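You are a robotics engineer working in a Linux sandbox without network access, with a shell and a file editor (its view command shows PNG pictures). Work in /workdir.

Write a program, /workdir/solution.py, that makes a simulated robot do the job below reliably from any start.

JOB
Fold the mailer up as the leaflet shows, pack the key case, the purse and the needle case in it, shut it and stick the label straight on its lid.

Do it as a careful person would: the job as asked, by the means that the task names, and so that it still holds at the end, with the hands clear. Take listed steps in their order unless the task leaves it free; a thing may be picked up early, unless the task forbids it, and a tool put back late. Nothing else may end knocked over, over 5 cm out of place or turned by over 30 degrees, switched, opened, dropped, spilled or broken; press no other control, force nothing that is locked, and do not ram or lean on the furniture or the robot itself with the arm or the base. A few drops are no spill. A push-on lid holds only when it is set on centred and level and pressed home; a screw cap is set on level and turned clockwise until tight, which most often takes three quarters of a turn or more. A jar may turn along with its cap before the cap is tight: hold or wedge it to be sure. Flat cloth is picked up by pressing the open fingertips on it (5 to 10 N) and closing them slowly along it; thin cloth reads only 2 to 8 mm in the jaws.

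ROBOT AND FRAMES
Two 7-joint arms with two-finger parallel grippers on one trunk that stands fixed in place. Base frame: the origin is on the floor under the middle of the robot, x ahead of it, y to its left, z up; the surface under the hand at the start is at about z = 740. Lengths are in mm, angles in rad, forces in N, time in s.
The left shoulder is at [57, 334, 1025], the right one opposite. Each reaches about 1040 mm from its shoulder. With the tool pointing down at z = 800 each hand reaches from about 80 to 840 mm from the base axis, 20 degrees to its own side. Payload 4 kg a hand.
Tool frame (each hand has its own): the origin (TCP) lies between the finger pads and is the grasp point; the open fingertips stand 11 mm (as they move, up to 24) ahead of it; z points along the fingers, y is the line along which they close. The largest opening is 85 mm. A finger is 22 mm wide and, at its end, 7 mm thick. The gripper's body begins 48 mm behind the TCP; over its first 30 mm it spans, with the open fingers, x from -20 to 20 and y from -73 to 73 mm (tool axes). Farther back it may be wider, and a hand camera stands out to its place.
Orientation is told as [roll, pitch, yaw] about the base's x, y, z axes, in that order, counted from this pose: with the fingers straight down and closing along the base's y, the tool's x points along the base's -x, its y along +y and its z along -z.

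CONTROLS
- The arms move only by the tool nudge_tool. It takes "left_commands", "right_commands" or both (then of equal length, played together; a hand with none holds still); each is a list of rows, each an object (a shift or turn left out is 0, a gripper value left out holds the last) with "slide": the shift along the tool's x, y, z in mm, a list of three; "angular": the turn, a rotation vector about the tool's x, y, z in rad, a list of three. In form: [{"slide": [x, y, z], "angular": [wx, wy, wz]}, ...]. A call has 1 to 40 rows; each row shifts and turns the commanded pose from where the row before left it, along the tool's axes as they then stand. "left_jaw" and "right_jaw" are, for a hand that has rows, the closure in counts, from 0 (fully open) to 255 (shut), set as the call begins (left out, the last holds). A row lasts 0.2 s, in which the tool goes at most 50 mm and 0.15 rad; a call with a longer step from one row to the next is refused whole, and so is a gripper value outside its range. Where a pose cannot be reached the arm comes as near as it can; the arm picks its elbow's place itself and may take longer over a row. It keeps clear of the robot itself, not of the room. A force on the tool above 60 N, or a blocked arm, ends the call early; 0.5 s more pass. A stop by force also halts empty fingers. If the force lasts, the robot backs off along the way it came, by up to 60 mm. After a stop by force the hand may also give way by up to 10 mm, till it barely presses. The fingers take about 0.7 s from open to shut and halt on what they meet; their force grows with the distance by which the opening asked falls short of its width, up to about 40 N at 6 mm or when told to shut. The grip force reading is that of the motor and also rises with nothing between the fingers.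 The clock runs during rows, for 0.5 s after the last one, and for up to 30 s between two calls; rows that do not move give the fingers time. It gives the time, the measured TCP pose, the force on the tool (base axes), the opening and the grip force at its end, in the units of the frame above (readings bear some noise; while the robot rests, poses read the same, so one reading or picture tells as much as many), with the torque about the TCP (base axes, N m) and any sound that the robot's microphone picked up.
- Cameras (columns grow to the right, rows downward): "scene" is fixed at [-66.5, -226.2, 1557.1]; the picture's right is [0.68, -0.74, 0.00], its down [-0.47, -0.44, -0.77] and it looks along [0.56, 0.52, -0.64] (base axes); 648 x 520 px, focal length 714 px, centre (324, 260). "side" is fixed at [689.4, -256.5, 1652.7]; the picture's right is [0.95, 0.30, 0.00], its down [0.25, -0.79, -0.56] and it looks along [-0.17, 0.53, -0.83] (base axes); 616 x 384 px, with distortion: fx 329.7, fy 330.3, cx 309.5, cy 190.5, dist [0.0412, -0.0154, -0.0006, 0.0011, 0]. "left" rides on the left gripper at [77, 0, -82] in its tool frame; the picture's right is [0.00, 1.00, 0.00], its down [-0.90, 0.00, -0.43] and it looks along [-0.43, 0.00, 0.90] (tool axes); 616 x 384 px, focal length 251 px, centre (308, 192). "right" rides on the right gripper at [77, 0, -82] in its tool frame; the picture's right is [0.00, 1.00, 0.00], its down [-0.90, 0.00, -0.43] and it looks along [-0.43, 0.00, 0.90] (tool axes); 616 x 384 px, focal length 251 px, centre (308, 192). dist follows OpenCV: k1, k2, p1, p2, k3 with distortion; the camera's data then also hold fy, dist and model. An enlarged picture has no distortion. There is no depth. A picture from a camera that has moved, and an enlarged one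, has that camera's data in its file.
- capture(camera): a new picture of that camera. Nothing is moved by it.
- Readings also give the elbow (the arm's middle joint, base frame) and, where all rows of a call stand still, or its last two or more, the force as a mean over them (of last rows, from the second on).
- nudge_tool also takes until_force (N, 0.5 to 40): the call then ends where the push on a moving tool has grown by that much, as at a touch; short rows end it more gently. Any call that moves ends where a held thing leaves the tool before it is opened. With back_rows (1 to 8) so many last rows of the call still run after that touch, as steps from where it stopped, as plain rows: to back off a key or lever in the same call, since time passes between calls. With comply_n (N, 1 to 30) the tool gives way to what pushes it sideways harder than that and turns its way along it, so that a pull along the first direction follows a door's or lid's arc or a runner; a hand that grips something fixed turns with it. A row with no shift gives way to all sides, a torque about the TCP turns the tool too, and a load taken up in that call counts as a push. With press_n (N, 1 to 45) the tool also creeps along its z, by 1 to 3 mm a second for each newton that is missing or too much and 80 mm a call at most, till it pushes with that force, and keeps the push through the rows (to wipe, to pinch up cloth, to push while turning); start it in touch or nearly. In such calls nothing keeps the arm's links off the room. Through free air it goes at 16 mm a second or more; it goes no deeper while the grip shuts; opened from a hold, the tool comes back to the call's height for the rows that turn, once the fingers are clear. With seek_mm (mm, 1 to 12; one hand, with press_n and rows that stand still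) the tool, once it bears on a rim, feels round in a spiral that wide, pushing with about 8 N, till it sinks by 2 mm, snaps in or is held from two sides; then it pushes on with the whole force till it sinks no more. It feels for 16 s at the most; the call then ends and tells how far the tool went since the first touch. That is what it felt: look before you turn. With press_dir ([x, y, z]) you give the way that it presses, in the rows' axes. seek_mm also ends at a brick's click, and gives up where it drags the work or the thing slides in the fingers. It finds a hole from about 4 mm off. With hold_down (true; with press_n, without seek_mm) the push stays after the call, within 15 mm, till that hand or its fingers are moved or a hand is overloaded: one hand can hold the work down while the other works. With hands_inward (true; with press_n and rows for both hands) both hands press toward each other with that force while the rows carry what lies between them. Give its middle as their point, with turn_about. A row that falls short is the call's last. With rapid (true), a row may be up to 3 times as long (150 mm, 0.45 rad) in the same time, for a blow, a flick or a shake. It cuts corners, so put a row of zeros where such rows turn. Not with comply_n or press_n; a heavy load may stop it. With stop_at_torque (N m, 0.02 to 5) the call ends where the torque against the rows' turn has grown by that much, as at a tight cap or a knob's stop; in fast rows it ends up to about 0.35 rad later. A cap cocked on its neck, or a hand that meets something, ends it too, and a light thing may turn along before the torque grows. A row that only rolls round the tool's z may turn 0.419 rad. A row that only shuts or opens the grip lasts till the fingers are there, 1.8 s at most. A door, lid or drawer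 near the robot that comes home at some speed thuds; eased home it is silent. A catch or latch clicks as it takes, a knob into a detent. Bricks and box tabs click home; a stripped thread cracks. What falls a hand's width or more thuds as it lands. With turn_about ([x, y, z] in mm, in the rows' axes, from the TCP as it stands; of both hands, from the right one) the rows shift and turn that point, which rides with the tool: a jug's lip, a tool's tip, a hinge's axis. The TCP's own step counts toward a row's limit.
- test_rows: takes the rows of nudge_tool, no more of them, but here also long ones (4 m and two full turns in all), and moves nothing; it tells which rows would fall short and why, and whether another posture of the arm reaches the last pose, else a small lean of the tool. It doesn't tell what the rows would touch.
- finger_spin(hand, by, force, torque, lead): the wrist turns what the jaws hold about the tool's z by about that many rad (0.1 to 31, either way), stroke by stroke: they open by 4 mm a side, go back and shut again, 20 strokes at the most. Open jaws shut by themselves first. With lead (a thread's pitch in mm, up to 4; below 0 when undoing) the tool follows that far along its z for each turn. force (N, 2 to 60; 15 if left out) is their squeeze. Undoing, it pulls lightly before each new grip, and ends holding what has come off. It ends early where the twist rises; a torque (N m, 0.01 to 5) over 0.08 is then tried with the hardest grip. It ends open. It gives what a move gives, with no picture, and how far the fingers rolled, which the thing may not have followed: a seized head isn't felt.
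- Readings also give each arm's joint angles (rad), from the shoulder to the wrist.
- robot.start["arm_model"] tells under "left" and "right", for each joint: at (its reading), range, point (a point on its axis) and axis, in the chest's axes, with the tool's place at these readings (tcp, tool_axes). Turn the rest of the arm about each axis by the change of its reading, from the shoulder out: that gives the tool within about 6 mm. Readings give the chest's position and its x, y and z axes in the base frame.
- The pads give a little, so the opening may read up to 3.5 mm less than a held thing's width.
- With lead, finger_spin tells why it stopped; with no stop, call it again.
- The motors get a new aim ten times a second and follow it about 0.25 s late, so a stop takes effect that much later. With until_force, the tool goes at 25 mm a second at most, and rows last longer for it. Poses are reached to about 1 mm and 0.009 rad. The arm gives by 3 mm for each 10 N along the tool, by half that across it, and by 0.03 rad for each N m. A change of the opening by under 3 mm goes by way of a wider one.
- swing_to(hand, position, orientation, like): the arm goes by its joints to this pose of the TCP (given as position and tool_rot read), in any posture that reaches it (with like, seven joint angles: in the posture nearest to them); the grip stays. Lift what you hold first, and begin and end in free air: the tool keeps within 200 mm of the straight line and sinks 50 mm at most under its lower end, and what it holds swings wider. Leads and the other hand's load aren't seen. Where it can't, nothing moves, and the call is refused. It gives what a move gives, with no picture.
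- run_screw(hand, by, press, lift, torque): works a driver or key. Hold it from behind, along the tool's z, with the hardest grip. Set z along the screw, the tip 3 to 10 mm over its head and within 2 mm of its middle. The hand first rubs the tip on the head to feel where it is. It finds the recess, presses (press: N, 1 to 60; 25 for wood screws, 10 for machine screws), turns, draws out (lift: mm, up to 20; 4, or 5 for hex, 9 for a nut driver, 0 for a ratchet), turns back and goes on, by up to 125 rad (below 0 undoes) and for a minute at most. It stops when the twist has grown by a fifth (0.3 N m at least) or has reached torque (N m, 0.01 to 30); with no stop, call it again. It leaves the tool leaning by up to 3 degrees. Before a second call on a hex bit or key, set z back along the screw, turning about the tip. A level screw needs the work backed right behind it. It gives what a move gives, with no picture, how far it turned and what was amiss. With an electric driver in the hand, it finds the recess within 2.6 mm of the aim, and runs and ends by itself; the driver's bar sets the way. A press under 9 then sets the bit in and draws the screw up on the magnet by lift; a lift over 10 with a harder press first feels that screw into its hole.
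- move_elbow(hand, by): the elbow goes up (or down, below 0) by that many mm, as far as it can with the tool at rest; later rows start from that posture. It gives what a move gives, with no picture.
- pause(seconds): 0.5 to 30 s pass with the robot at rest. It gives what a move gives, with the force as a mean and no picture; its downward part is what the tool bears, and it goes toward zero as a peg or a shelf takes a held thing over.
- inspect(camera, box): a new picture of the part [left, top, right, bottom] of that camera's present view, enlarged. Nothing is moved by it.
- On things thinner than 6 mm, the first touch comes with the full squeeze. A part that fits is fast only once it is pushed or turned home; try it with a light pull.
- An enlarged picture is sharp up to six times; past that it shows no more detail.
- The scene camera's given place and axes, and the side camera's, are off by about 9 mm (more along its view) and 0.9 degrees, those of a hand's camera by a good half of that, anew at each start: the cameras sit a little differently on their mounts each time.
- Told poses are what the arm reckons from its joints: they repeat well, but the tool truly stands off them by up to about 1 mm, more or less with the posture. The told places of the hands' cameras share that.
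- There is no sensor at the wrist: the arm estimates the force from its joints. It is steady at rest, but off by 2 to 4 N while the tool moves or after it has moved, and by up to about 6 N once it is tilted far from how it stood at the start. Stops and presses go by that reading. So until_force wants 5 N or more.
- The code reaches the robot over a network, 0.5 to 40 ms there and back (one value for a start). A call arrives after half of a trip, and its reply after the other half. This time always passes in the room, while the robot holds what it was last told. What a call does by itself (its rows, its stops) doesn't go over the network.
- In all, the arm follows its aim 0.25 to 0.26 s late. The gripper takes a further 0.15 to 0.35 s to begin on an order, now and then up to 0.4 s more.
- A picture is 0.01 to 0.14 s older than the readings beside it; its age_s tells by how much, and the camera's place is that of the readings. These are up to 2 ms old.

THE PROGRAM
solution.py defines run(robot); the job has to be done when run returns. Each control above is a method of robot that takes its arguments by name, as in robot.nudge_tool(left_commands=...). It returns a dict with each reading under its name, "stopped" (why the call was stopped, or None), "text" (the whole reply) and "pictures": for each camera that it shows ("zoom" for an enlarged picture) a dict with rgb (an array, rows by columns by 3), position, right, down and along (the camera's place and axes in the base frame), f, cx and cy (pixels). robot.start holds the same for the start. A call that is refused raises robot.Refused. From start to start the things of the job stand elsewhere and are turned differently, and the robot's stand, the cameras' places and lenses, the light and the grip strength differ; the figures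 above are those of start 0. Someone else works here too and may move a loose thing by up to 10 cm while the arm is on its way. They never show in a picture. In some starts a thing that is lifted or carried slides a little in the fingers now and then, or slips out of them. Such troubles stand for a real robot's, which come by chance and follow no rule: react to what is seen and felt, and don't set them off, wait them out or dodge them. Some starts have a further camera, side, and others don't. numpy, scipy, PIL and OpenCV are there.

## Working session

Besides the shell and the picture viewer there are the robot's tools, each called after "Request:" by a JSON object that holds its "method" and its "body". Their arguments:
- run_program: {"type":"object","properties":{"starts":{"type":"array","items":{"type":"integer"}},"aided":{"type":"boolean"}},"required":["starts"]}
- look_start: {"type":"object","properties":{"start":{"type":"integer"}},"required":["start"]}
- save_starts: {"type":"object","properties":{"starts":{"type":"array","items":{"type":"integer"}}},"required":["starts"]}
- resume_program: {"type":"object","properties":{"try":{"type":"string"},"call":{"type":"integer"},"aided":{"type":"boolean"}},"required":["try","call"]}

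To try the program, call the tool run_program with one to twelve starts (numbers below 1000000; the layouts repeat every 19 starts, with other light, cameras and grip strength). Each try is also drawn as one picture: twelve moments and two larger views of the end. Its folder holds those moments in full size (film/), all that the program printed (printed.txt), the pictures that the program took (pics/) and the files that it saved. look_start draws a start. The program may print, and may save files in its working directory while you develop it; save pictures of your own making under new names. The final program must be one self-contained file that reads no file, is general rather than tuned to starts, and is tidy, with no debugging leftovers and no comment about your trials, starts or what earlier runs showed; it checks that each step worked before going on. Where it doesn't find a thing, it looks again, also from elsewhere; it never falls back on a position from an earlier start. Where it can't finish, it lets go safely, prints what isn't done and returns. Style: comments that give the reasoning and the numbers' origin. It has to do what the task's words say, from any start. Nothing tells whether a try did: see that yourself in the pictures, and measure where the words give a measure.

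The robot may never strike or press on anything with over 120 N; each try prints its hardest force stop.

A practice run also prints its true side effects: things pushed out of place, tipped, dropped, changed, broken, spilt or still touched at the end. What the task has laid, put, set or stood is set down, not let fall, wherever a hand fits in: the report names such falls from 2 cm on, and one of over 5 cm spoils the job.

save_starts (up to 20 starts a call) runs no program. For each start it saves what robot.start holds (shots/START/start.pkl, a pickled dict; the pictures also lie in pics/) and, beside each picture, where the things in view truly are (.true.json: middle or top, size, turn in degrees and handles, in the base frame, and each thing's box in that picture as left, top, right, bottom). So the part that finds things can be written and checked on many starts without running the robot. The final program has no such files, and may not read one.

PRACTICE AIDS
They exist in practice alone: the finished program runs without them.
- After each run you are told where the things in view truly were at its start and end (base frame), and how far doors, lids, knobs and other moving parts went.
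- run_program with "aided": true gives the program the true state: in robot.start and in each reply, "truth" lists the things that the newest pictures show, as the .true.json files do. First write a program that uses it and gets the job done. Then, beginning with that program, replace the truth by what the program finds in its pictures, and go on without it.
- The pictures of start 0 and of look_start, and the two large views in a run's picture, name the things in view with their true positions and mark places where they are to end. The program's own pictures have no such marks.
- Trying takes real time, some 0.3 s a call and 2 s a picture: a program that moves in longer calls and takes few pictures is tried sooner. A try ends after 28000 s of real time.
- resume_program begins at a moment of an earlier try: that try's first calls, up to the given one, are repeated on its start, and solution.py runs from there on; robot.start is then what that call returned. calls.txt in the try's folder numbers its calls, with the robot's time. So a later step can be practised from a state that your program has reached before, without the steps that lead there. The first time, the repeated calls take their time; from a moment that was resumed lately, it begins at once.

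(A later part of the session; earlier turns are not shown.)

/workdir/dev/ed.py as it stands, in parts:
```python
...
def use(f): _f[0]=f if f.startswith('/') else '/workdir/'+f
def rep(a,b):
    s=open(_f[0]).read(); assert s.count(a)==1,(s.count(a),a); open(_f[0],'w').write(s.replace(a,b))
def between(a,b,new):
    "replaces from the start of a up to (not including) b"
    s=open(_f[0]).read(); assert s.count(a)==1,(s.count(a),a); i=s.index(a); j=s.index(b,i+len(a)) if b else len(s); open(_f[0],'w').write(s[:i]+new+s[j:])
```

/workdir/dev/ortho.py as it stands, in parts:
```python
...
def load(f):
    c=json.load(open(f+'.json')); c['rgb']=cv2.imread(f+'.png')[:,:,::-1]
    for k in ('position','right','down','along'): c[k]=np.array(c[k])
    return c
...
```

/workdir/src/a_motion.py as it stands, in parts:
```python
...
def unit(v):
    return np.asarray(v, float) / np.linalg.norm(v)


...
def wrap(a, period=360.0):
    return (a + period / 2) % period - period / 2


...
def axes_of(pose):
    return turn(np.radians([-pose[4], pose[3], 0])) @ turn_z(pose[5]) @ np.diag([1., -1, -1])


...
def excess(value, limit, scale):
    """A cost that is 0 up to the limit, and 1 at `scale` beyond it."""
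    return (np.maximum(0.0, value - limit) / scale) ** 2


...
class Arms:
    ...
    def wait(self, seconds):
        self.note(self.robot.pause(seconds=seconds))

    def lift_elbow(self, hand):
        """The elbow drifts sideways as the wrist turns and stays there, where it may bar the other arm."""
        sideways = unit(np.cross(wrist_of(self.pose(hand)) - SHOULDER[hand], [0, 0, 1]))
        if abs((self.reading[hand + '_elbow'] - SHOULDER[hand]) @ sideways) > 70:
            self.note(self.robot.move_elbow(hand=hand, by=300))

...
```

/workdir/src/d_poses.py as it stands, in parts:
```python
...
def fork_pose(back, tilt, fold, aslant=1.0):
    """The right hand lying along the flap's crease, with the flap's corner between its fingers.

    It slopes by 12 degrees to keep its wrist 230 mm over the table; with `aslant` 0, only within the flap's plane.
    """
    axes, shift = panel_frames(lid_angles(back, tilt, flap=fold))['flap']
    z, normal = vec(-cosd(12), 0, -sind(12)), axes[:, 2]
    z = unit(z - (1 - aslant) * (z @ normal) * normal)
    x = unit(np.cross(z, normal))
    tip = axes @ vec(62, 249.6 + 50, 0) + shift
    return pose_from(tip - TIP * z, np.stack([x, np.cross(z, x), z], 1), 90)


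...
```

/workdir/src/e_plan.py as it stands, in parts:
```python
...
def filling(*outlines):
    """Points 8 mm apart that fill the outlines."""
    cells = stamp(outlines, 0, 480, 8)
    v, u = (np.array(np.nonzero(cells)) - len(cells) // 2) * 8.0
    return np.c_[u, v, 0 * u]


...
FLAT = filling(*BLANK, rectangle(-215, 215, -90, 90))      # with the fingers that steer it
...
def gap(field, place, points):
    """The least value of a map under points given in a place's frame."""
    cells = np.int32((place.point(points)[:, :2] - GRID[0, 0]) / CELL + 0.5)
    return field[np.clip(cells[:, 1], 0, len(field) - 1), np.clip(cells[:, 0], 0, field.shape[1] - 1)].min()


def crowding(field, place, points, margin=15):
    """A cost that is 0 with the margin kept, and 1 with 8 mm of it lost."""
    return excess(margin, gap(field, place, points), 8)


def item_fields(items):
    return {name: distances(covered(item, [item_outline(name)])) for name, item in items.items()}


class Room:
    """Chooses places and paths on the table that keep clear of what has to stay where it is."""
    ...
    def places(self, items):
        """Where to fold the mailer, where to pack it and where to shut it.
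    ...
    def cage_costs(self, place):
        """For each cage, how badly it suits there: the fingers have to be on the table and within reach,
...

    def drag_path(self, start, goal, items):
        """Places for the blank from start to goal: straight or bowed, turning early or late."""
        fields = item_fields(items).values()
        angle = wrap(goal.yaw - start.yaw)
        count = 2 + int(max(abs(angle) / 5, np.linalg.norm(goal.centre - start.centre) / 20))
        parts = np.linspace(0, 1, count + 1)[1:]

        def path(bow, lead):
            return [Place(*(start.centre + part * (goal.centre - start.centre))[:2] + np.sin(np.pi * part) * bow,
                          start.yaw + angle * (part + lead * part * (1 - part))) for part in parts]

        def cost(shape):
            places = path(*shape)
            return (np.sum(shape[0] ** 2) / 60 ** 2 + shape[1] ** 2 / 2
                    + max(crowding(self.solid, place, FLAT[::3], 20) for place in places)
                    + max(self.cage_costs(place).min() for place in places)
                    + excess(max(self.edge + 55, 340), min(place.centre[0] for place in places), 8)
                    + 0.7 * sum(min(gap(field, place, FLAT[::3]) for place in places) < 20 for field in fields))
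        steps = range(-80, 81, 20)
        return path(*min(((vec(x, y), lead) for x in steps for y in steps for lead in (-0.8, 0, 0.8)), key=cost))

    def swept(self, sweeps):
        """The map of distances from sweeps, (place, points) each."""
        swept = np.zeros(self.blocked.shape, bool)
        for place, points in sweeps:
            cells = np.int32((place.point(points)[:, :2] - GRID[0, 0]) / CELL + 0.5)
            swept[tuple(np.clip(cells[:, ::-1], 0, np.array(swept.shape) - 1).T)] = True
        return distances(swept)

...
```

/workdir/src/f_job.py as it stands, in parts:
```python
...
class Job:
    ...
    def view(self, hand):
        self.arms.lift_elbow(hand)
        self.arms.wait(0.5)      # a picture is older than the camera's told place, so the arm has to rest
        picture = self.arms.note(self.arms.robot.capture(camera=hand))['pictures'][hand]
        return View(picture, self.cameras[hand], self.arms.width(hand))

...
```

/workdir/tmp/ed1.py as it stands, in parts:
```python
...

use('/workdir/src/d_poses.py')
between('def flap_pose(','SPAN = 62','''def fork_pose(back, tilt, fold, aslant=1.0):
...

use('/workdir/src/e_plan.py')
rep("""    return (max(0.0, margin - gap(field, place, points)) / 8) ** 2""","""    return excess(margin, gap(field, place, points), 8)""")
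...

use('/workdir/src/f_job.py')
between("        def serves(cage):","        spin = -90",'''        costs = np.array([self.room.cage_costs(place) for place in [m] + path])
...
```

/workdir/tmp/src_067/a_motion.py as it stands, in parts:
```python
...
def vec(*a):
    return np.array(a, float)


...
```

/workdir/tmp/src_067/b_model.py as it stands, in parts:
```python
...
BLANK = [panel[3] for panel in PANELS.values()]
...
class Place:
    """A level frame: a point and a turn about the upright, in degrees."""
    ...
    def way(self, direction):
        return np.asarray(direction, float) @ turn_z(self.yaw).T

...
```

```bash
cd /workdir && cat dev/tail.py dev/sweep.py dev/build.sh; cat tmp/p1.py; ls runs | tail -20
```

```text
# =========================================================================== development harness
import pickle, time, traceback, base64
np.set_printoptions(precision=1, suppress=True, linewidth=200)
TRUE = {n: 'mailer ' + {'front': 'front wall', 'back': 'back wall', 'flap': 'tuck flap'}.get(n, n.replace('outer', 'outer wall').replace('inner', 'inner wall').replace('top', 'wall top').replace('wing', 'lid wing')) for n in PANELS if n != 'bottom'}
LIM = np.array([3.05, 2.2, 3.05, 2.53, 3.05, 2.03, 3.05])
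LOG = open('log.txt', 'w', buffering=1)
def log(*a): print(*a, file=LOG)
short = lambda n: ''.join(w[0] for w in n.split()) if ' ' in n else n


class Spy:
    def __init__(s, robot, n=0):
        s._r, s.start, s.Refused, s.n, s.T, s.new, s.t, s.trace = robot, robot.start, robot.Refused, n, {}, {}, 0, []
        s.take(robot.start)

    def take(s, r):
        t = r.get('truth') or []
        s.new = {x['name']: x for x in (t['things'] if isinstance(t, dict) else t)}
        s.T.update(s.new)

    def __getattr__(s, name):
        def call(**k):
            s.n += 1
            try: r = getattr(s._r, name)(**k)
            except s.Refused as e:
                log('  #%d REFUSED %s' % (s.n, str(e)[:300])); raise
            if name in ('capture', 'inspect'): s.take(r)
            s.t = r.get('t', s.t)
            if name == 'test_rows' and 'short' in r['text']: log('  #%d test of %d rows: %s' % (s.n, len(k['left_commands']), r['text'][:160]))
            if name != 'capture' and 'left_position' in r:
                s.trace.append((s.n, name, {a: b for a, b in r.items() if a not in ('pictures', 'truth')}, {a: b for a, b in k.items() if 'commands' not in a}))
                for h in HANDS:
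                    q = np.array(r[h + '_joint angles'])
                    if (h + '_commands' in k) and ((LIM - np.abs(q)).min() < 0.02 or q[3] < 0.05): log('  #%d limit %s %s' % (s.n, h, np.round(q, 2).tolist()))
                if r['stopped'] and 'as much as was asked' not in r['stopped']: log('  #%d STOP %s' % (s.n, r['stopped'][:110]))
                for l in r['text'].split('\n'):
                    if 'short by' in l or re.search('click|thud|crack|sound', l): log('  #%d %s' % (s.n, l[:200]))
            return r
        return call


def true_mailer(T):
    P, Q = [], []
    for n, (par, pt, way, _) in PANELS.items():
        if par == 'bottom' and TRUE[n] in T: P.append(pt); Q.append(T[TRUE[n]]['pivot'][:2])
    if 'mailer' in T: P.append((0, 0)); Q.append(T['mailer']['centre'][:2])
    if len(P) < 2: return None
    P, Q = np.array(P, float), np.array(Q); p, q = P - P.mean(0), Q - Q.mean(0)
    a = np.degrees(np.arctan2((p[:, 0] * q[:, 1] - p[:, 1] * q[:, 0]).sum(), (p * q).sum()))
    if 'mailer' in T and len(P) < 4: a = T['mailer']['yaw']
    m = Mailer(*(Q.mean(0) - turn_z(a)[:2, :2] @ P.mean(0)), a)
    m.angles = {n: T[k]['now'] for n, k in TRUE.items() if k in T}
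    return m


class Dev(Job):
    FALLBACK = True

    def __init__(s, robot):
        super().__init__(robot); s.spy = robot; s.records = []; s.tag = ''

    def view(s, hand):
        v = super().view(hand); m = s.mailer
        s.records.append(dict(n=s.spy.n, hand=hand, tag=s.tag, w=s.arms.width(hand), mount=v.camera.mount.copy(), table=v.camera.table, truth=s.spy.new,
                              belief=m and (*m.centre[:2], m.yaw, dict(m.angles)), poses={h: s.arms.pose(h) for h in HANDS}, widths={h: s.arms.width(h) for h in HANDS}))
        return v

    def report(s, what, names=(), fallback=True):
        m, t = s.mailer, true_mailer(s.spy.new)
        s.records[-1].update(what=what, after=(*m.centre[:2], m.yaw, dict(m.angles)))
        if t is None:
            return log('#%d t%.0f %s %s' % (s.spy.n, s.spy.t, s.tag, what[0]), m.centre[:2], '%.1f' % m.yaw, *['%s=%.0f' % (short(n), m.angles[n]) for n in names])
        d = t.local(m.centre)[:2]; dy = wrap(m.yaw - t.yaw)
        off = {n: m.angles[n] - a for n, a in t.angles.items()}
        bad = np.hypot(*d) > 3.5 or abs(dy) > 2 or any(abs(off.get(n, 0)) > 8 for n in names)
        log('#%d t%.0f %s %s at %s %.0f err %s %.1f' % (s.spy.n, s.spy.t, s.tag, what[0], t.centre[:2].round().astype(int), t.yaw, d, dy),
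            *['%s=%.0f(%.0f)' % (short(n), m.angles[n], t.angles.get(n, np.nan)) for n in names], '|',
            *['%s %.0f(%.0f)' % (short(n), m.angles[n], t.angles[n]) for n, o in off.items() if abs(o) > 6 and n not in names],
            *(['tilt', s.spy.new['mailer']['tilt']] if s.spy.new.get('mailer', {}).get('tilt') else []), '<<< BAD' if bad else '')
        if bad and s.FALLBACK and fallback:
            m.centre, m.yaw = t.centre, t.yaw; m.angles.update(t.angles)

    def look(s, *a, **k):
        super().look(*a, **k); s.report(('look', a, k), [n for n in k if n in PANELS])

    def measure(s, hand, name, *a, **k):
        super().measure(hand, name, *a, **k); s.report(('measure', (hand, name, *a), k), [name] + [n for n in k if n in PANELS]); return s.mailer.angles[name]

    def find_blank_again(s):
        super().find_blank_again(); s.report(('blank',))

    def things(s, what, names):
        for n in names:
            p, t = s.label if n == 'label' else s.items[n], s.spy.new.get(n)
            if t: log('#%d t%.0f %s %s true %s %s tilt %s err %s %.0f' % (s.spy.n, s.spy.t, what, n, t['centre'], t['yaw'], t['tilt'], p.centre[:2] - t['centre'][:2], wrap(p.yaw - t['yaw'], 180)))

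    def survey(s):
        super().survey(); s.spy.new = s.spy.T; s.report(('survey',)); s.things('survey', [*ITEMS, 'label'])
        log('edge', s.room.edge, 'mounts', *[c.mount for c in s.cameras.values()])

    def drag(s, path):
        log('drag to', path[-1].centre[:2], '%.0f' % path[-1].yaw, 'B', s.packing.centre[:2], s.packing.yaw, 'C', s.shutting.centre[:2]); super().drag(path)

    def pick(s, name, leans):
        r = super().pick(name, leans); s.things('picked lean %s spin %.0f w%.1f' % (r, s.arms.aim['left'][5], s.arms.width('left')), [name]); return r

    def find_label_again(s):
        super().find_label_again(); s.things('again', ['label'])

    def pack(s, name, *a):
        super().pack(name, *a); t = s.spy.new.get(name)
        if t: log('packed', name, s.mailer.local(vec(*t['centre'])), 'yaw', wrap(t['yaw'] - s.mailer.yaw, 180), 'tilt', t['tilt'])

    def stick(s, *a):
        s.things('peeled', ['label']); log('askew', a)
        try: super().stick(*a)
        finally:
            t, m = s.spy.new.get('label'), true_mailer(s.spy.new)
            if t and m: log('label on lid', m.local(vec(*t['centre'])), 'yaw %.1f' % wrap(t['yaw'] - m.yaw), 'tilt', t['tilt'], t['foot_top_z'])

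    def state(s):
        d = {k: v for k, v in vars(s).items() if k not in ('arms', 'spy', 'records')}
        flat = lambda o: ('@', type(o).__name__, {k: flat(v) for k, v in vars(o).items()}) if type(o).__name__ in ('Camera', 'Mailer', 'Place', 'Room') else {k: flat(v) for k, v in o.items()} if isinstance(o, dict) else o
        return dict(job=flat(d), aim=s.arms.aim, n=s.spy.n)

    def restore(s, state):
        def build(o):
            if isinstance(o, tuple) and len(o) == 3 and isinstance(o[0], str) and o[0] == '@':
                x = object.__new__(globals()[o[1]]); vars(x).update({k: build(v) for k, v in o[2].items()}); return x
            return {k: build(v) for k, v in o.items()} if isinstance(o, dict) else o
        vars(s).update(build(state['job'])); s.arms.aim = state['aim']; s.spy.n = state['n']


def _tagged(name):
    def f(s, *a, **k):
        was, s.tag = s.tag, name + ''.join('_' + x for x in a if isinstance(x, str)).replace(' ', '_')
        try: return getattr(Job, name)(s, *a, **k)
        finally: s.tag = was
    return f
for _n in ('ear', 'side_wall', 'raise_lid', 'peel'): setattr(Dev, _n, _tagged(_n))


def dev_run(robot, until=None, state=None, first=None, extra=None, cls=None):
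    import zlib
    spy = Spy(robot); job = (cls or Dev)(spy); t0 = time.time()
    steps = job.steps(); names = [f.__name__ for _, f in steps]
    if state: job.restore(pickle.loads(zlib.decompress(base64.b64decode(state))))
    try:
        for (_, step), name in list(zip(steps, names))[names.index(first) if first else 0:]:
            if name == until: break
            job.tag = name
            open('state_%s.txt' % name, 'wb').write(base64.b64encode(zlib.compress(pickle.dumps(job.state()))))
            log('== %s #%d t%.0f real %.0f' % (name, spy.n, spy.t, time.time() - t0))
            step()
        if extra: extra(job)
        print('OK t%.0f real %.0f' % (spy.t, time.time() - t0)); log('OK t%.0f real %.0f' % (spy.t, time.time() - t0))
    except (Failed, robot.Refused) as e:
        print('FAILED in', job.tag, e); log('FAILED #%d t%.0f' % (spy.n, spy.t), job.tag, e, [l.split(', in ')[1].split()[0] + ':' + re.search(r'line (\d+)', l)[1] for l in traceback.format_tb(e.__traceback__) if ', in ' in l][1:])
        for c in ('scene', *HANDS): spy.capture(camera=c)
        log({short(n): spy.T[k]['now'] for n, k in TRUE.items() if k in spy.T})
        job.withdraw()
    except Exception:
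        log(traceback.format_exc()); print(traceback.format_exc()[-400:])
    finally:
        pickle.dump(job.records, open('records.pkl', 'wb')); pickle.dump(spy.trace, open('trace.pkl', 'wb'))
"Runs the folding steps on the kinematic robot with nominal angles; records hand sweeps and reach."
import sys,glob,io,contextlib,pickle; sys.path[:0]=['/workdir/dev']
exec(''.join(open(f).read() for f in sorted(glob.glob('/workdir/src/*.py'))))
import kin
np.set_printoptions(precision=1,suppress=True,linewidth=200)
class Rob(kin.Fake):
    def __init__(s,ik=True):
        super().__init__(12); s.log=[]; s.bad=[]; s.tag=''; s.ik=ik; s.places=[]
    def reply(s):
        r=super().reply(); r['text']='heard: click'
        for h in s.H: r[h+'_grip_width']=max(s.w[h],2.7)
        return r
    def nudge_tool(s,**k):
        hs=[h for h in s.H if h+'_commands' in k]
        for h in hs:
            if h+'_jaw' in k: s.w[h]=max(0,85.3-.336*k[h+'_jaw'])
        for i in range(len(k[hs[0]+'_commands'])):
            for h in hs:
                r=k[h+'_commands'][i]; p,R=s.cmd[h]; sl=np.array(r.get('slide',[0,0,0.])); an=np.array(r.get('angular',[0,0,0.]),float)
                assert np.linalg.norm(sl)<=50 and (np.linalg.norm(an)<=.15 or np.linalg.norm(an[:2])<1e-4 and abs(an[2])<.419),(s.tag,sl,an)
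                if not(sl.any() or an.any()): continue
                p=p+R@sl; R=R@kin.rv(an); s.cmd[h]=p,R
                if s.ik:
                    a=s.arm[h]; a.q,e,g=a.ik(p,R)
                    if e>1.5 or g>.015: s.bad.append((s.tag,h,e,g,[j+1 for j in range(7) if min(a.q[j]-a.lim[j,0],a.lim[j,1]-a.q[j])<1e-3],p))
            s.log.append((s.tag,{h:(*s.cmd[h],s.w[h]) for h in s.H})); s.t+=.2; s.places.append((*s.job.mailer.centre[:2],s.job.mailer.yaw))
        s.t+=.5; return s.reply()
    def move_elbow(s,hand,by): return s.reply()
    def swing_to(s,hand,position,orientation,like):
        R=Rotation.from_euler('xyz',orientation).as_matrix()@kin.R0; s.cmd[hand]=np.array(position),R; a=s.arm[hand]; a.q=a.ik(np.array(position),R,np.array(like))[0]; return s.reply()
NOM={'front':(14,87),'flap':(14,67),'back':(60,82),'lid':(36,90)}
class Dry(Job):
    def view(s,h): return None
    def look(s,*a,**k): pass
    def measure(s,hand,name,low,high,**k):
        s.mailer.angles[name]=a=(14 if high==40 else 56 if name=='flap' else 87 if 'ear' in name or name=='front' else 40 if 'outer' in name else 67 if name=='flap' else (60 if low==0 else 82) if name=='back' else 36 if high<80 else 90); return a
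    def pick(s,name,leans):
        if s.plan and name in s.plan['items']:
            g=grips(Place(*s.plan['items'][name]),25)[0]; s.arms.go({'left':[raised(g,110),raised(g,60),g,raised(g,30)]},jaws={'left':ITEMS[name][1]}); s.carried=name; return 25
        s.arms.go({'left':[s.mailer.out((-330,0,130,0,-25,90)),s.mailer.out((-330,0,32,0,-25,90))]},jaws={'left':ITEMS[name][1]}); s.carried=name; return 25
    def tagged(name):
        def f(s,*a,**k):
            was=s.arms.robot.tag; s.arms.robot.tag=name+''.join('_'+x for x in a if isinstance(x,str)); getattr(Job,name)(s,*a,**k); s.arms.robot.tag=was
        return f
    ear,true_wall,side_wall,lock,raise_lid,slide=map(tagged,'ear true_wall side_wall lock raise_lid slide'.split())
    def label_lid(s):
        if s.plan:
            s.label=Place(*s.plan['lab'],815); s.room=Room(s.plan['H'],s.plan['edge'],s.label); s.arms.robot.tag='peel'; seq=iter([1,1,0,1,1]); globals().update(fit_label=lambda *a,**k:next(seq),find_label=lambda *a:None); k=s.peel(); s.arms.robot.tag='stick'; s.stick(k); return
        s.arms.go({'right':[s.mailer.out(label_pose(30,0)+vec(200,-60,180,0,0,0))]}); s.stick(0)
fit_mailer=lambda *a,**k:None
fit_label=lambda *a,**k:1
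def dry(x,y,yaw=-90,B=(510,235,-94),C=(600,240),ik=True,plan=None):
    r=Rob(ik); j=Dry(r); j.plan=plan; j.shutting=Place(*C,B[2]); j.mailer=Mailer(x,y,yaw); j.packing=Place(*B); r.job=j
    j.arms.go({h:[vec(*p)] for h,p in SURVEY[1].items()}); j.arms.go({'right':[vec(450,-60,1050,0,0,0)],'left':[vec(x+90,y,1010,-25,0,0)]}); r.log=[]; r.places=[]
    for name,f in j.steps()[2:]: r.tag=f.__name__; f()
    return r
if __name__=='__main__':
    for a in sys.argv[1:]:
        P=pickle.load(open('/workdir/tmp/plans.pkl','rb'))[int(a)] if a.isdigit() else None
        r=dry(*P['A'],P['B'],P['C'],plan=P) if P else dry(*eval(a)); B={}
        if P:
            lab=Place(*P['lab']); D={}; O={}; F=distances(P['H'])
            for tag,hs in r.log:
                for h,(p,R,w) in hs.items():
                    q=p+kin.hand_pts(w)@R.T
                    if tag!='peel' or h=='left':
                        l=lab.local(q); e=np.abs(l-[0,25,37.5])-[60,71,37.5]; D[tag]=min(D.get(tag,999),int((np.linalg.norm(np.maximum(e,0),axis=1)+np.minimum(e.max(1),0)).min()))
                    c=np.int32((q[:,:2]-GRID[0,0])/CELL).clip(0,[239,359]); z=q[(F[c[:,1],c[:,0]]<0)&(q[:,0]>P['edge']+200),2]
                    if len(z): O[tag+h[0]]=min(O.get(tag+h[0],999),int(z.min()-740))
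            print(a,'feeder',{k:v for k,v in D.items() if v<12},'over',{k:v for k,v in O.items() if v<140})
        for tag,h,e,g,J,p in r.bad:
            if e+g*100>B.get((tag,h),(0,))[0]: B[tag,h]=(e+g*100,'%s %s %.0fmm %.2f J%s at%s'%(tag,h[0],e,g,J,p.astype(int)))
        if len(sys.argv)==2 and not P:
            D={}
            for tag,hs in r.log[::2]:
                (p,R,w),(q,Q,v)=hs['left'],hs['right']; d=min(kin.hand_dist(p+kin.hand_pts(w)@R.T,q,Q,v),kin.hand_dist(q+kin.hand_pts(v)@Q.T,p,R,w)); D[tag]=min(D.get(tag,999),round(d))
            print(D)
        print(a,'t%.0f'%r.t,' | '.join(v[1] for v in B.values()),flush=True)
#!/bin/bash
# build.sh final | build.sh 'dev_run arguments' [state file]   (extra code on tmp/extra.py if EXTRA=1)
cd /workdir
if [ "$1" = final ]; then cat src/*.py > solution.py; else
cat src/*.py dev/tail.py > solution.py
[ -n "$EXTRA" ] && cat tmp/extra.py >> solution.py
if [ -n "$2" ]; then echo "STATE='$(cat $2)'" >> solution.py; else echo "STATE=None" >> solution.py; fi
printf "\ndef run(robot):\n    dev_run(robot, state=STATE, $1)\n" >> solution.py; fi
python -m py_compile solution.py && wc -l solution.py
exec(open('/workdir/dev/lib.py').read())
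import pickle
ims=[]; out={}
L={1:(283,745,355),3:(230,650,430),5:(275,730,450),6:(355,830,395),11:(280,670,455),12:(350,835,450),14:(300,775,425),16:(400,880,405),18:(295,745,395)}
for n in range(19):
    if n in L and n not in (3,12,14,16):
        T={}
        for f in glob.glob(f'shots/{n}/pics/*.true.json'):
            for t in json.load(open(f))['things']: T[t['name']]=t
        edge,lx,ly=L[n]; mm=(*T['mailer']['centre'][:2],T['mailer']['yaw']); lab=(*T['label']['centre'][:2],T['label']['yaw']); items={k:(*T[k]['centre'][:2],T[k]['yaw']) for k in ITEMS if k in T}
        X,Y=GRID[...,0],GRID[...,1]; y0=-101 if edge>290 else -151
        H=((X>lx)&(Y>ly))|(X>edge+670)|(Y>860)|((X>edge+45)&(X<edge+175)&(Y<y0+10))|((X>edge+200)&(X<edge+360)&(Y<y0))
    else: H,edge,mm,items,lab=pickle.load(open(f'tmp/map{n}.pkl','rb'))
    t0=time.time(); lab=Place(*lab); items={k:Place(*p) for k,p in items.items()}; R=Room(H,edge,lab); m=Place(*mm)
    A,B,C=R.places(items); path=R.drag_path(m,A,items)
    im=np.full(H.shape+(3,),255,np.uint8)
    def dots(pl,P,c):
        q=np.int32((pl.point(P)[:,:2]-GRID[0,0])/CELL+.5).clip(0,[238,358])
        for a in(0,1):
            for b in (0,1): im[q[:,1]+a,q[:,0]+b]=c
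    dots(A,HIGH,(200,240,200)); dots(A,MID,(255,225,150)); dots(A,LOW,(240,150,150)); dots(B,LEFT_WALL,(200,170,240)); 
    im[H]=im[H]//3; F=covered(lab,[FEEDER,LABEL]); im[F]=im[F]//3
    def outl(pl,c,O=BLANK):
        e=np.uint8(covered(pl,O)); im[(e-cv2.erode(e,disc(1)))>0]=c
    for p in path[::3]: outl(p,(0,170,200))
    outl(m,(0,0,255)); outl(A,(120,60,0)); moved=0
    for k in items:
        im[covered(items[k],[item_outline(k)])]=(255,0,0)
        sw=R.swept([(p,FLAT) for p in [m]+path]+[(A,LOW),(B,LEFT_WALL)]); s=R.spot_for(k,items,sw) if gap(sw,items[k],filling(item_outline(k)))<10 else None
        if s: items[k]=s; im[covered(s,[item_outline(k)])]=(0,160,0); moved+=1
    k=R.label_heading(lab,C)
    outl(Place(*lab.point((-32,-33,0))[:2],lab.yaw+k),(255,0,255),[rectangle(-25,25,-280,0)])
    im[:,int((edge-120)/4)]=(0,0,255)
    print(n,'A',A.centre[:2],A.yaw,'B',B.centre[:2],B.yaw,C.centre[1],'low %.0f feed %.0f mid %.0f high %.0f late %.0f path %.0f'%(gap(R.solid,A,LOW),gap(R.feeder,A,MID),gap(R.others,A,MID),gap(R.others,A,HIGH),min(gap(R.solid,B,LEFT_WALL),gap(R.solid,C,BOX)),min(gap(R.solid,p,FLAT) for p in path)),'moved',moved,'askew',k,'%.1fs'%(time.time()-t0))
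    out[n]=dict(A=(*A.centre[:2],A.yaw),B=(*B.centre[:2],B.yaw),C=C.centre[:2],H=H,edge=edge,lab=(*lab.centre[:2],lab.yaw),k=k,items={k:(*p.centre[:2],p.yaw) for k,p in items.items()})
    im=im[50:340,20:220].transpose(1,0,2)[::-1,::-1]; im=cv2.resize(im,None,fx=1.35,fy=1.35,interpolation=0).copy(); cv2.putText(im,str(n),(5,260),0,.8,(0,0,0),2); ims.append(im)
sheet(ims,5); pickle.dump(out,open('tmp/plans.pkl','wb'))
064_start7
064_start8
064_start9
065_start0
065_start10
065_start12
065_start14
065_start16
065_start17
065_start3
065_start7
066_start0
067_start19
067_start21
067_start22
067_start24
067_start26
067_start29
067_start33
067_start36
```

```bash
cd /workdir && python tmp/p1.py 2>&1 | cut -c1-170 && python dev/sweep.py 3 17 7 2>&1 | cut -c1-400
```

```text
0 A [447. 261.] -94.0 B [500. 230.] -94.0 235.0 low 14 feed 6 mid 22 high 6 late 42 path 14 moved 1 askew 0 1.0s
1 A [453. 279.] -94.0 B [500. 230.] -94.0 235.0 low 16 feed 49 mid 24 high 20 late 72 path 16 moved 2 askew 20 1.2s
2 A [453. 285.] -90.0 B [500. 230.] -94.0 235.0 low 43 feed 38 mid -9 high -25 late 53 path 22 moved 0 askew 15 0.9s
3 A [435. 321.] -106.0 B [480. 260.] -102.0 235.0 low 8 feed -18 mid 8 high 13 late 28 path 8 moved 3 askew 5 1.3s
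4 A [453. 285.] -94.0 B [500. 230.] -94.0 235.0 low 79 feed 69 mid 44 high 24 late 94 path 8 moved 2 askew 30 1.5s
5 A [441. 345.] -98.0 B [500. 230.] -94.0 235.0 low 38 feed -4 mid 74 high 83 late 37 path 8 moved 1 askew 25 1.2s
6 A [453. 303.] -90.0 B [500. 230.] -94.0 235.0 low 68 feed 99 mid 12 high -8 late 141 path 70 moved 2 askew -5 1.2s
7 A [447. 333.] -98.0 B [500. 230.] -94.0 235.0 low 23 feed 4 mid 40 high 20 late 36 path -17 moved 1 askew 0 2.5s
8 A [447. 309.] -98.0 B [500. 230.] -94.0 255.0 low 22 feed 6 mid 21 high 4 late 28 path 22 moved 2 askew 10 1.2s
9 A [453. 261.] -90.0 B [500. 230.] -94.0 235.0 low 48 feed 47 mid 20 high 4 late 117 path 14 moved 1 askew 10 1.2s
10 A [453. 273.] -94.0 B [500. 230.] -94.0 235.0 low 20 feed 17 mid 28 high 20 late 67 path 9 moved 1 askew 25 1.2s
11 A [447. 297.] -98.0 B [500. 230.] -94.0 235.0 low 36 feed 4 mid 56 high 36 late 56 path 34 moved 2 askew 25 1.2s
12 A [453. 303.] -90.0 B [500. 230.] -94.0 235.0 low 26 feed 4 mid 12 high -8 late 54 path 22 moved 1 askew 5 1.2s
13 A [453. 285.] -94.0 B [500. 230.] -94.0 235.0 low 48 feed 120 mid 43 high 28 late 118 path 20 moved 2 askew 25 1.5s
14 A [453. 285.] -94.0 B [500. 230.] -94.0 235.0 low 22 feed 4 mid 44 high 28 late 108 path 16 moved 2 askew 15 1.3s
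15 A [459. 309.] -94.0 B [500. 230.] -94.0 235.0 low 98 feed 90 mid 66 high 48 late 94 path 24 moved 2 askew 20 1.0s
16 A [463. 309.] -98.0 B [500. 230.] -94.0 235.0 low 103 feed 105 mid 79 high 44 late 97 path 24 moved 2 askew 20 0.9s
17 A [435. 345.] -106.0 B [485. 245.] -94.0 295.0 low 9 feed -11 mid 16 high -17 late 13 path 9 moved 0 askew 5 1.3s
18 A [447. 339.] -98.0 B [500. 230.] -94.0 245.0 low 17 feed 4 mid 25 high 24 late 23 path 16 moved 1 askew -5 1.1s
3 feeder {'true_wall_back': 6} over {'side_wall_leftl': 120}
3 t597 shut r 19mm 0.09 J[7] at[539  -1 933]
17 feeder {'true_wall_back': 3} over {}
17 t595 shut r 46mm 0.21 J[7] at[572  52 933]
7 feeder {} over {}
7 t591 
```

View /workdir/tmp/m.png

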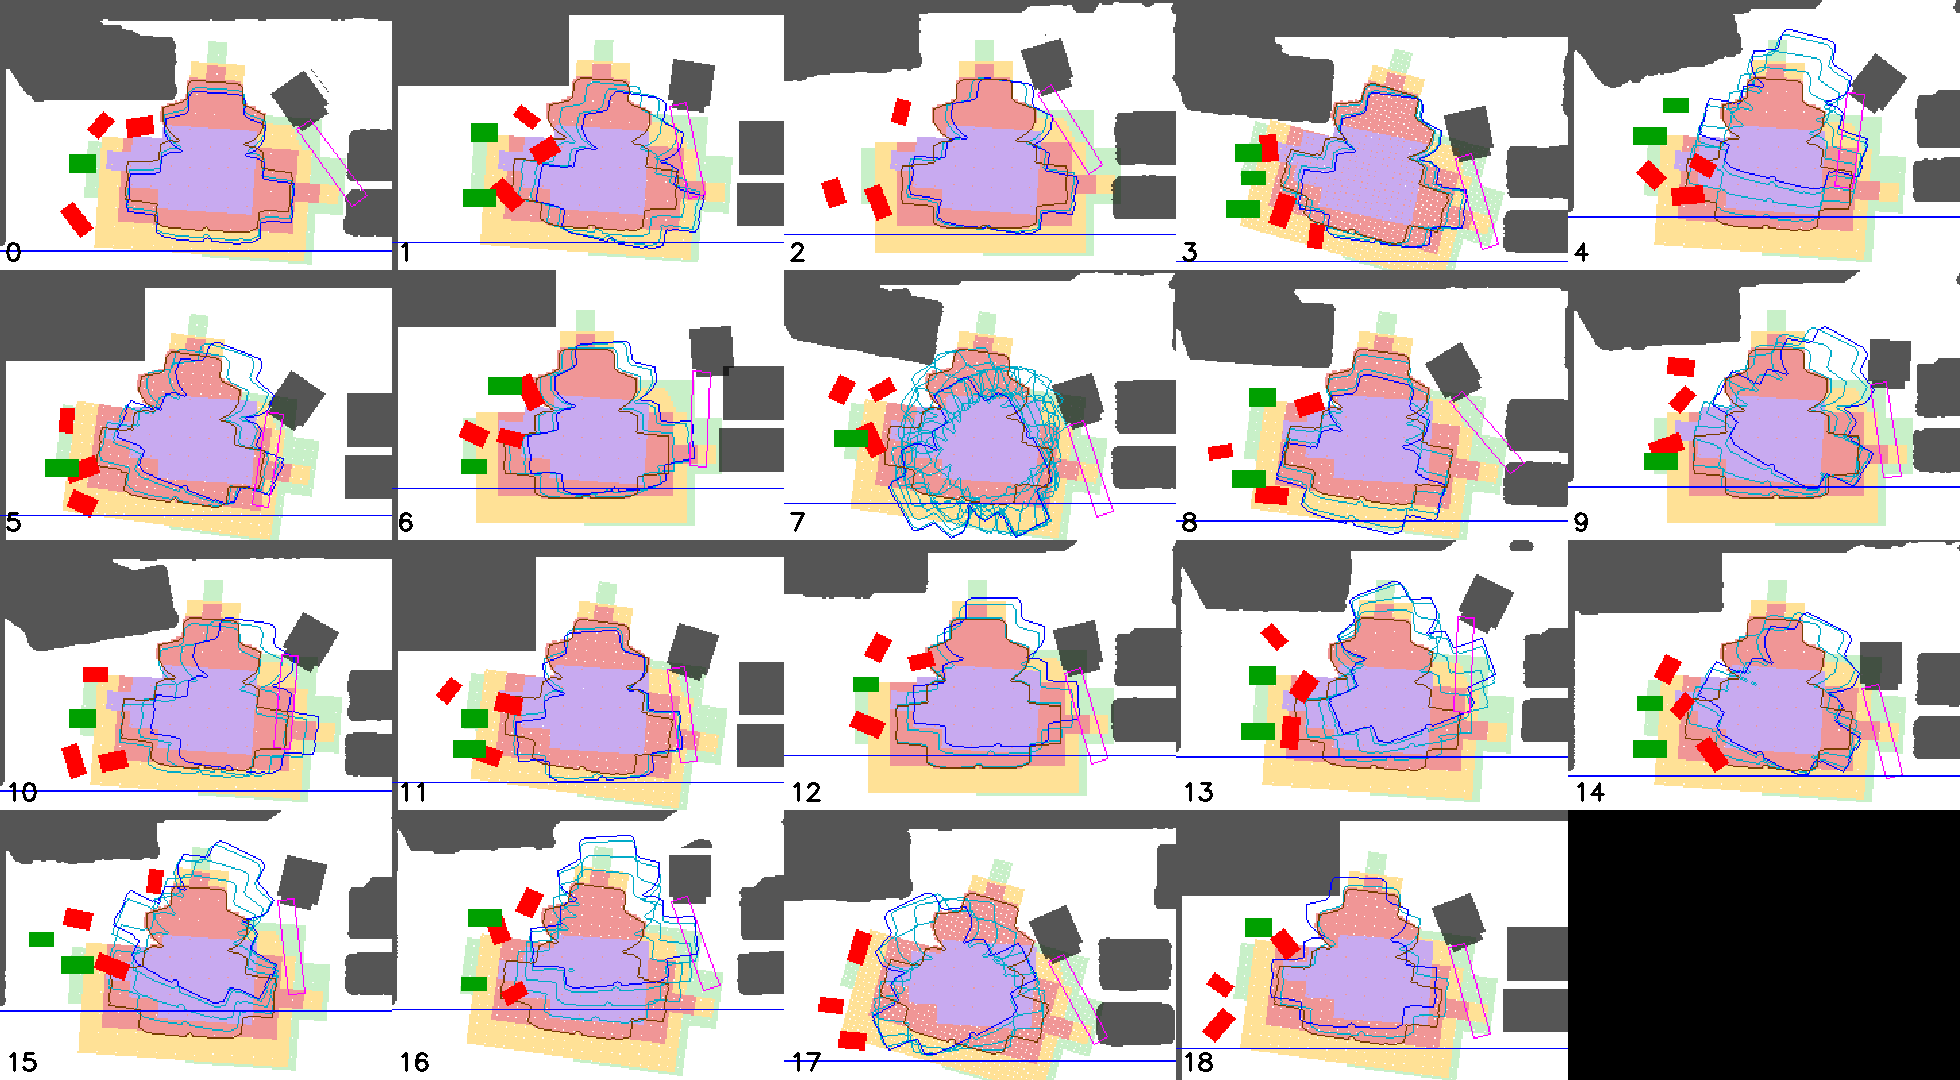

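```bash
cd /workdir && cat > tmp/p2.py <<'E'
exec(open('/workdir/dev/lib.py').read())
import pickle
H,edge,mm,items,lab=pickle.load(open('tmp/map7.pkl','rb'))
lab=Place(*lab); items={k:Place(*p) for k,p in items.items()}; R=Room(H,edge,lab); m=Place(*mm)
A,B,C=R.places(items); path=R.drag_path(m,A,items)
print(edge,mm)
for p in path: print(p.centre[:2],'%.0f'%p.yaw,'feeder %.0f %.0f others %.0f'%(gap(R.feeder,p,FLAT),gap(R.feeder,p,filling(*BLANK)),gap(R.others,p,FLAT)),R.cage_costs(p).round(1))
E
python tmp/p2.py
```

```text
308.0 (np.float64(446.4271520587492), np.float64(263.93710960799575), np.float64(30.070190756334277))
[448.8 257.2] 29 feeder 102 102 others 79 [ 146.7  763.5 1905.     0.   699.   668.1 2768.3    0. ]
[451.1 250.6] 28 feeder 96 96 others 82 [ 153.3  692.4 1831.     0.   699.6  587.3 2731.5    0. ]
[453.3 244.2] 26 feeder 88 88 others 82 [ 162.7  619.3 1756.     0.   711.3  504.9 2706.8    0. ]
[455.5 238.3] 24 feeder 83 83 others 84 [ 175.1  545.2 1680.2    0.   735.5  424.7 2694.     0. ]
[457.5 232.8] 22 feeder 78 78 others 94 [ 190.8  470.9 1603.4    0.   774.5  350.7 2692.9    0. ]
[459.4 227.9] 19 feeder 70 70 others 98 [ 210.3  397.3 1525.2    0.   830.7  281.8 2702.8    0. ]
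[461.1 223.7] 17 feeder 60 60 others 108 [ 233.8  325.5 1445.1    0.   907.5  218.8 2722.6    0. ]
[462.6 220.2] 13 feeder 50 50 others 113 [ 261.7  256.6 1362.8    0.3 1008.5  163.9 2751.3    0.3]
[463.9 217.7] 10 feeder 43 43 others 118 [ 294.4  192.  1278.     2.2 1137.6  118.5 2787.6    1.4]
[465.  216.1] 7 feeder 34 34 others 125 [ 332.2  133.2 1190.1    7.2 1294.1   80.5 2829.2    3.2]
[465.8 215.4] 3 feeder 26 26 others 112 [ 375.6   82.3 1098.6   16.1 1476.9   48.  2873.     5.8]
[466.4 215.8] -2 feeder 21 21 others 98 [ 424.7   41.5 1003.    29.6 1686.8   22.6 2915.6    9. ]
[466.7 217.3] -6 feeder 17 17 others 85 [ 479.7   13.4  903.    48.7 1923.2    5.9 2952.1   12.6]
[466.7 219.9] -11 feeder 11 16 others 73 [ 540.8    1.   798.7   74.1 2184.2    0.  2977.2   16.3]
[466.4 223.5] -16 feeder -6 13 others 70 [ 608.1    0.   690.6  106.6 2465.3    0.  2984.9   19.6]
[465.9 228.2] -21 feeder -11 11 others 67 [ 699.1    0.   579.7  146.6 2760.2    0.  2968.4   25.1]
[465.2 234. ] -27 feeder -13 -6 others 50 [ 825.5    0.   467.9  194.8 3059.5    0.  2921.    35.2]
[464.1 240.7] -33 feeder -14 -14 others 24 [ 989.     0.   358.2  251.2 3351.5    0.  2836.7   51.2]
[462.9 248.4] -39 feeder -16 -16 others 4 [1188.6    0.   254.6  316.  3621.9    0.  2710.3   74.8]
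[461.4 256.9] -45 feeder -17 -17 others 6 [1420.4    0.   160.4  389.1 3854.5    0.  2536.5  108.1]
[459.7 266.2] -52 feeder -11 -11 others 4 [1677.2    0.    83.3  472.5 4031.9    0.  2317.   155.7]
[457.9 276.2] -59 feeder -6 -6 others 4 [1948.7    0.    29.6  615.7 4136.8    0.  2054.6  270.2]
[455.9 286.9] -66 feeder 9 9 others -6 [2221.2    0.     3.4  840.9 4153.2    0.  1757.3  477. ]
[453.8 298. ] -74 feeder 18 18 others -14 [2478.8    0.     0.  1143.6 4068.2    0.  1434.9  774.9]
[451.6 309.4] -81 feeder 29 29 others 4 [2703.7    0.     0.  1511.1 3874.     0.  1100.4 1154. ]
[449.3 321.2] -90 feeder 50 50 others 26 [2878.     0.     0.  1926.2 3569.7    0.   774.  1599.3]
[447. 333.] -98 feeder 69 69 others 26 [2985.2    0.     0.  2365.6 3163.1    3.6  474.2 2088.3]
```

```bash
cd /workdir && cat > tmp/p3.py <<'E'
exec(open('/workdir/dev/lib.py').read())
for a in ((87,30,6,0),(87,35,50,1),(87,35,92,1),(87,35,56,1)):
    p=fork_pose(*a); print(p, axes_of(p).T.round(2).tolist())
E
python tmp/p3.py
```

```text
[ 62.  -24.1 214.1  81.7  -8.3 210.6] [[-0.17, -0.58, 0.8], [-0.0, 0.81, 0.59], [-0.99, 0.1, -0.14]]
[ 62.  -53.3 172.4  78.   -0.  264.9] [[-0.02, -1.0, 0.09], [-0.21, 0.09, 0.97], [-0.98, 0.0, -0.21]]
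[ 62.  -43.4 137.9  78.   -0.  -52.4] [[0.13, -0.79, -0.6], [-0.16, -0.61, 0.77], [-0.98, 0.0, -0.21]]
[ 62.  -53.5 167.1  78.   -0.  -89. ] [[0.0, -1.0, -0.02], [-0.21, -0.02, 0.98], [-0.98, 0.0, -0.21]]
```

```bash
cd /workdir && cat > tmp/e1.py <<'E'
import sys; sys.path.insert(0,'/workdir/dev')
from ed import *
use('src/d_poses.py')
rep("x = unit(np.cross(z, normal))\n    tip = axes @ vec(62","x = unit(np.cross(normal, z))\n    tip = axes @ vec(62")
use('src/e_plan.py')
between("    def drag_path(self","    def swept(self",'''    def drag_path(self, start, goal, items):
        """Places for the blank from start to goal: the cheapest chain of steps to either side of the straight way."""
        fields = item_fields(items).values()
        angle = wrap(goal.yaw - start.yaw)
        count = 2 + int(max(abs(angle) / 5, np.linalg.norm(goal.centre - start.centre) / 20))
        asides = np.array([(x, y) for x in range(-96, 97, 16) for y in range(-96, 97, 16)])
        swerve = np.sum((asides[:, None] - asides) ** 2, -1) / 30 ** 2

        def cost(place):
            return (crowding(self.solid, place, FLAT[::3], 20) + self.cage_costs(place).min()
                    + excess(max(self.edge + 55, 340), place.centre[0], 8)
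                    + 0.2 * sum(gap(field, place, FLAT[::3]) < 20 for field in fields))
        totals, paths = swerve[len(asides) // 2], [[]] * len(asides)
        for part in np.arange(1, count) / count:
            middle = start.centre + part * (goal.centre - start.centre)
            places = [Place(*middle[:2] + aside, start.yaw + part * angle) for aside in asides]
            onward = swerve + totals + [cost(place) for place in places]
            totals, paths = onward.min(1), [paths[k] + [places[k]] for k in onward.argmin(1)]
        return paths[len(asides) // 2] + [Place(*goal.centre[:2], start.yaw + angle)]

''')
use('src/f_job.py')
rep("        self.arms.lift_elbow(hand)\n        self.arms.wait(0.5)","        if not self.holder or hand != self.holder[0]:\n            self.arms.lift_elbow(hand)\n        self.arms.wait(0.5)")
E
cat dev/ed.py; python tmp/e1.py; python tmp/p2.py; grep -n "self.look(\|self.measure(\|self.view(" src/f_job.py | cut -c1-140
```

```text
"usage: from ed import *; use(file); rep(a,b)"
_f=[None]
def use(f): _f[0]=f if f.startswith('/') else '/workdir/'+f
def rep(a,b):
    s=open(_f[0]).read(); assert s.count(a)==1,(s.count(a),a); open(_f[0],'w').write(s.replace(a,b))
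def between(a,b,new):
    "replaces from the start of a up to (not including) b"
    s=open(_f[0]).read(); assert s.count(a)==1,(s.count(a),a); i=s.index(a); j=s.index(b,i+len(a)) if b else len(s); open(_f[0],'w').write(s[:i]+new+s[j:])
308.0 (np.float64(446.4271520587492), np.float64(263.93710960799575), np.float64(30.070190756334277))
[446.4 250.5] 25 feeder 99 99 others 83 [ 179.2  617.6 1759.5    0.   772.4  500.2 2778.1    0. ]
[462.5 237.1] 21 feeder 79 79 others 89 [ 194.9  481.  1659.6    0.   848.   362.7 2829.8    0. ]
[478.5 223.6] 16 feeder 53 53 others 96 [ 223.1  372.4 1561.3    0.   967.6  277.2 2877.2    0. ]
[478.5 226.2] 11 feeder 46 46 others 101 [ 271.7  281.1 1481.8    0.4 1210.9  214.8 3028.1    0. ]
[494.5 228.7] 6 feeder 35 35 others 96 [ 319.7  262.  1523.6    4.2 1540.5  224.5 3316.5    0. ]
[494.6 231.3] 2 feeder 30 30 others 80 [ 378.   183.9 1421.3   12.4 1832.   163.1 3430.5    0. ]
[494.6 233.8] -3 feeder 29 29 others 60 [ 438.9  118.5 1310.    25.6 2132.1  109.2 3516.6    0. ]
[494.6 236.4] -8 feeder 23 23 others 46 [ 501.9   67.  1191.7   44.  2434.5   64.5 3573.3    0.1]
[494.6 239. ] -13 feeder 23 23 others 37 [ 579.6   30.6 1068.9   68.4 2732.9   30.6 3599.8    0.5]
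[462.6 257.5] -17 feeder 26 44 others 50 [ 687.2    0.   849.3  122.3 3034.2    0.  3485.3   25.2]
[462.7 260.1] -22 feeder 20 34 others 48 [ 808.8    0.   728.5  158.8 3293.6    0.  3433.9   30.5]
[446.7 262.6] -27 feeder 22 25 others 61 [ 915.4    0.   559.5  223.6 3390.7    0.  3187.3   62.8]
[430.7 265.2] -32 feeder 22 25 others 65 [1023.4    0.   448.9  298.5 3446.2    0.  2942.   105. ]
[414.7 267.7] -36 feeder 22 22 others 61 [1129.6    0.   390.6  381.5 3458.5    0.  2694.   155.8]
[414.7 270.3] -41 feeder 18 18 others 44 [1270.6    0.   304.9  426.5 3573.     0.  2511.9  170. ]
[414.8 272.9] -46 feeder 17 17 others 34 [1412.9    0.   222.9  472.7 3652.8    0.  2303.1  187.5]
[414.8 275.4] -51 feeder 17 17 others 32 [1553.1    0.   149.9  519.8 3696.4    0.  2075.   209.1]
[414.8 278. ] -55 feeder 18 18 others 34 [1687.9    0.    92.2  577.9 3703.2    0.  1836.3  245.5]
[414.8 280.5] -60 feeder 25 25 others 37 [1814.2    0.    54.3  658.4 3672.9    0.  1596.3  308.9]
[414.9 283.1] -65 feeder 22 22 others 32 [1929.3    0.    30.3  759.7 3606.3    0.  1364.4  398.1]
[414.9 285.7] -70 feeder 23 23 others 30 [2030.5    0.    17.3  879.8 3504.8    0.  1145.6  511.8]
[414.9 288.2] -74 feeder 26 26 others 25 [2115.8    0.     7.6 1016.2 3370.2    0.   936.7  647.8]
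[414.9 290.8] -79 feeder 34 34 others 28 [2183.4    0.     1.6 1166.4 3205.3    0.   742.1  803.9]
[414.9 293.3] -84 feeder 48 48 others 41 [2231.9    0.     0.  1327.6 3013.3    0.   566.5  977.2]
[415.  295.9] -89 feeder 54 61 others 56 [2260.3    0.     0.  1493.3 2797.8    0.   411.1 1161.3]
[431.  314.4] -93 feeder 60 66 others 50 [2608.3    0.     0.  1893.4 2986.1    0.2  445.3 1585.8]
[447. 333.] -98 feeder 69 69 others 26 [2985.2    0.     0.  2365.6 3163.1    3.6  474.2 2088.3]
57:        fit_mailer(self.mailer, [self.view(hand)], {'place': place, **creases}, reaches=(14, 10) * (place > 5) + (8, 5, 3, 2))
60:        return fit_crease(self.mailer, [self.view(hand)], name, low, high, {'place': place, **creases})
108:                views += [self.view(hand) for hand in HANDS]
143:            found = find_blank([self.view('left')])
177:            found = find_item(name, [self.view('left')], GRID[GRID[:, 0, 1] > 0])
195:            item = find_item(name, [self.view('left')], grid_round(was.centre, 130, 1.5))
258:        self.look('left', back=2)
264:        self.look('left', back=3, lid=2)
291:            if self.measure(hand, name, 0, 40, place=1.5) > 6:
305:        self.look('left', place=4)
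316:            if self.measure('left', 'front', 20, 110, **{'left front ear': 6, 'right front ear': 6}) > 78:
334:        self.look('left', place=4)
355:        if self.measure('left', 'back', 0, 90, place=2, lid=3, flap=5) < 40:
374:            if self.measure('left', 'back', 40, 110, place=2, lid=3, flap=5) > 75:
395:            if self.measure(side, name, -14, 120, place=1, **{end: 4}) > 45:
428:        self.look(side, place=3)
438:            if self.measure(side, outer, 0, 80, **{inner: 10}) > 20:
489:        self.look('left', place=6)
527:        self.measure('left', 'lid', 10, 60, place=8, back=2)
551:            self.look('left', lid=6, flap=8)
552:            if self.measure('left', 'flap', -20, 80, lid=4) > 40:
560:        self.look('left', back=1, lid=3)
573:        if self.measure('left', 'lid', 30, 100, place=3) < 85:
584:            view = self.view('left')
600:            if fit_label(self.label, [self.view('left')], loose=3) < 0.5 or np.hypot(*(self.label.centre - was)[:2]) > 8:
609:            if fit_label(Place(*self.label.centre[:2], self.label.yaw, self.label.centre[2]), [self.view('left')], loose=1) < 0.5:
624:        self.view('left')
638:        view = self.view('left')
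```

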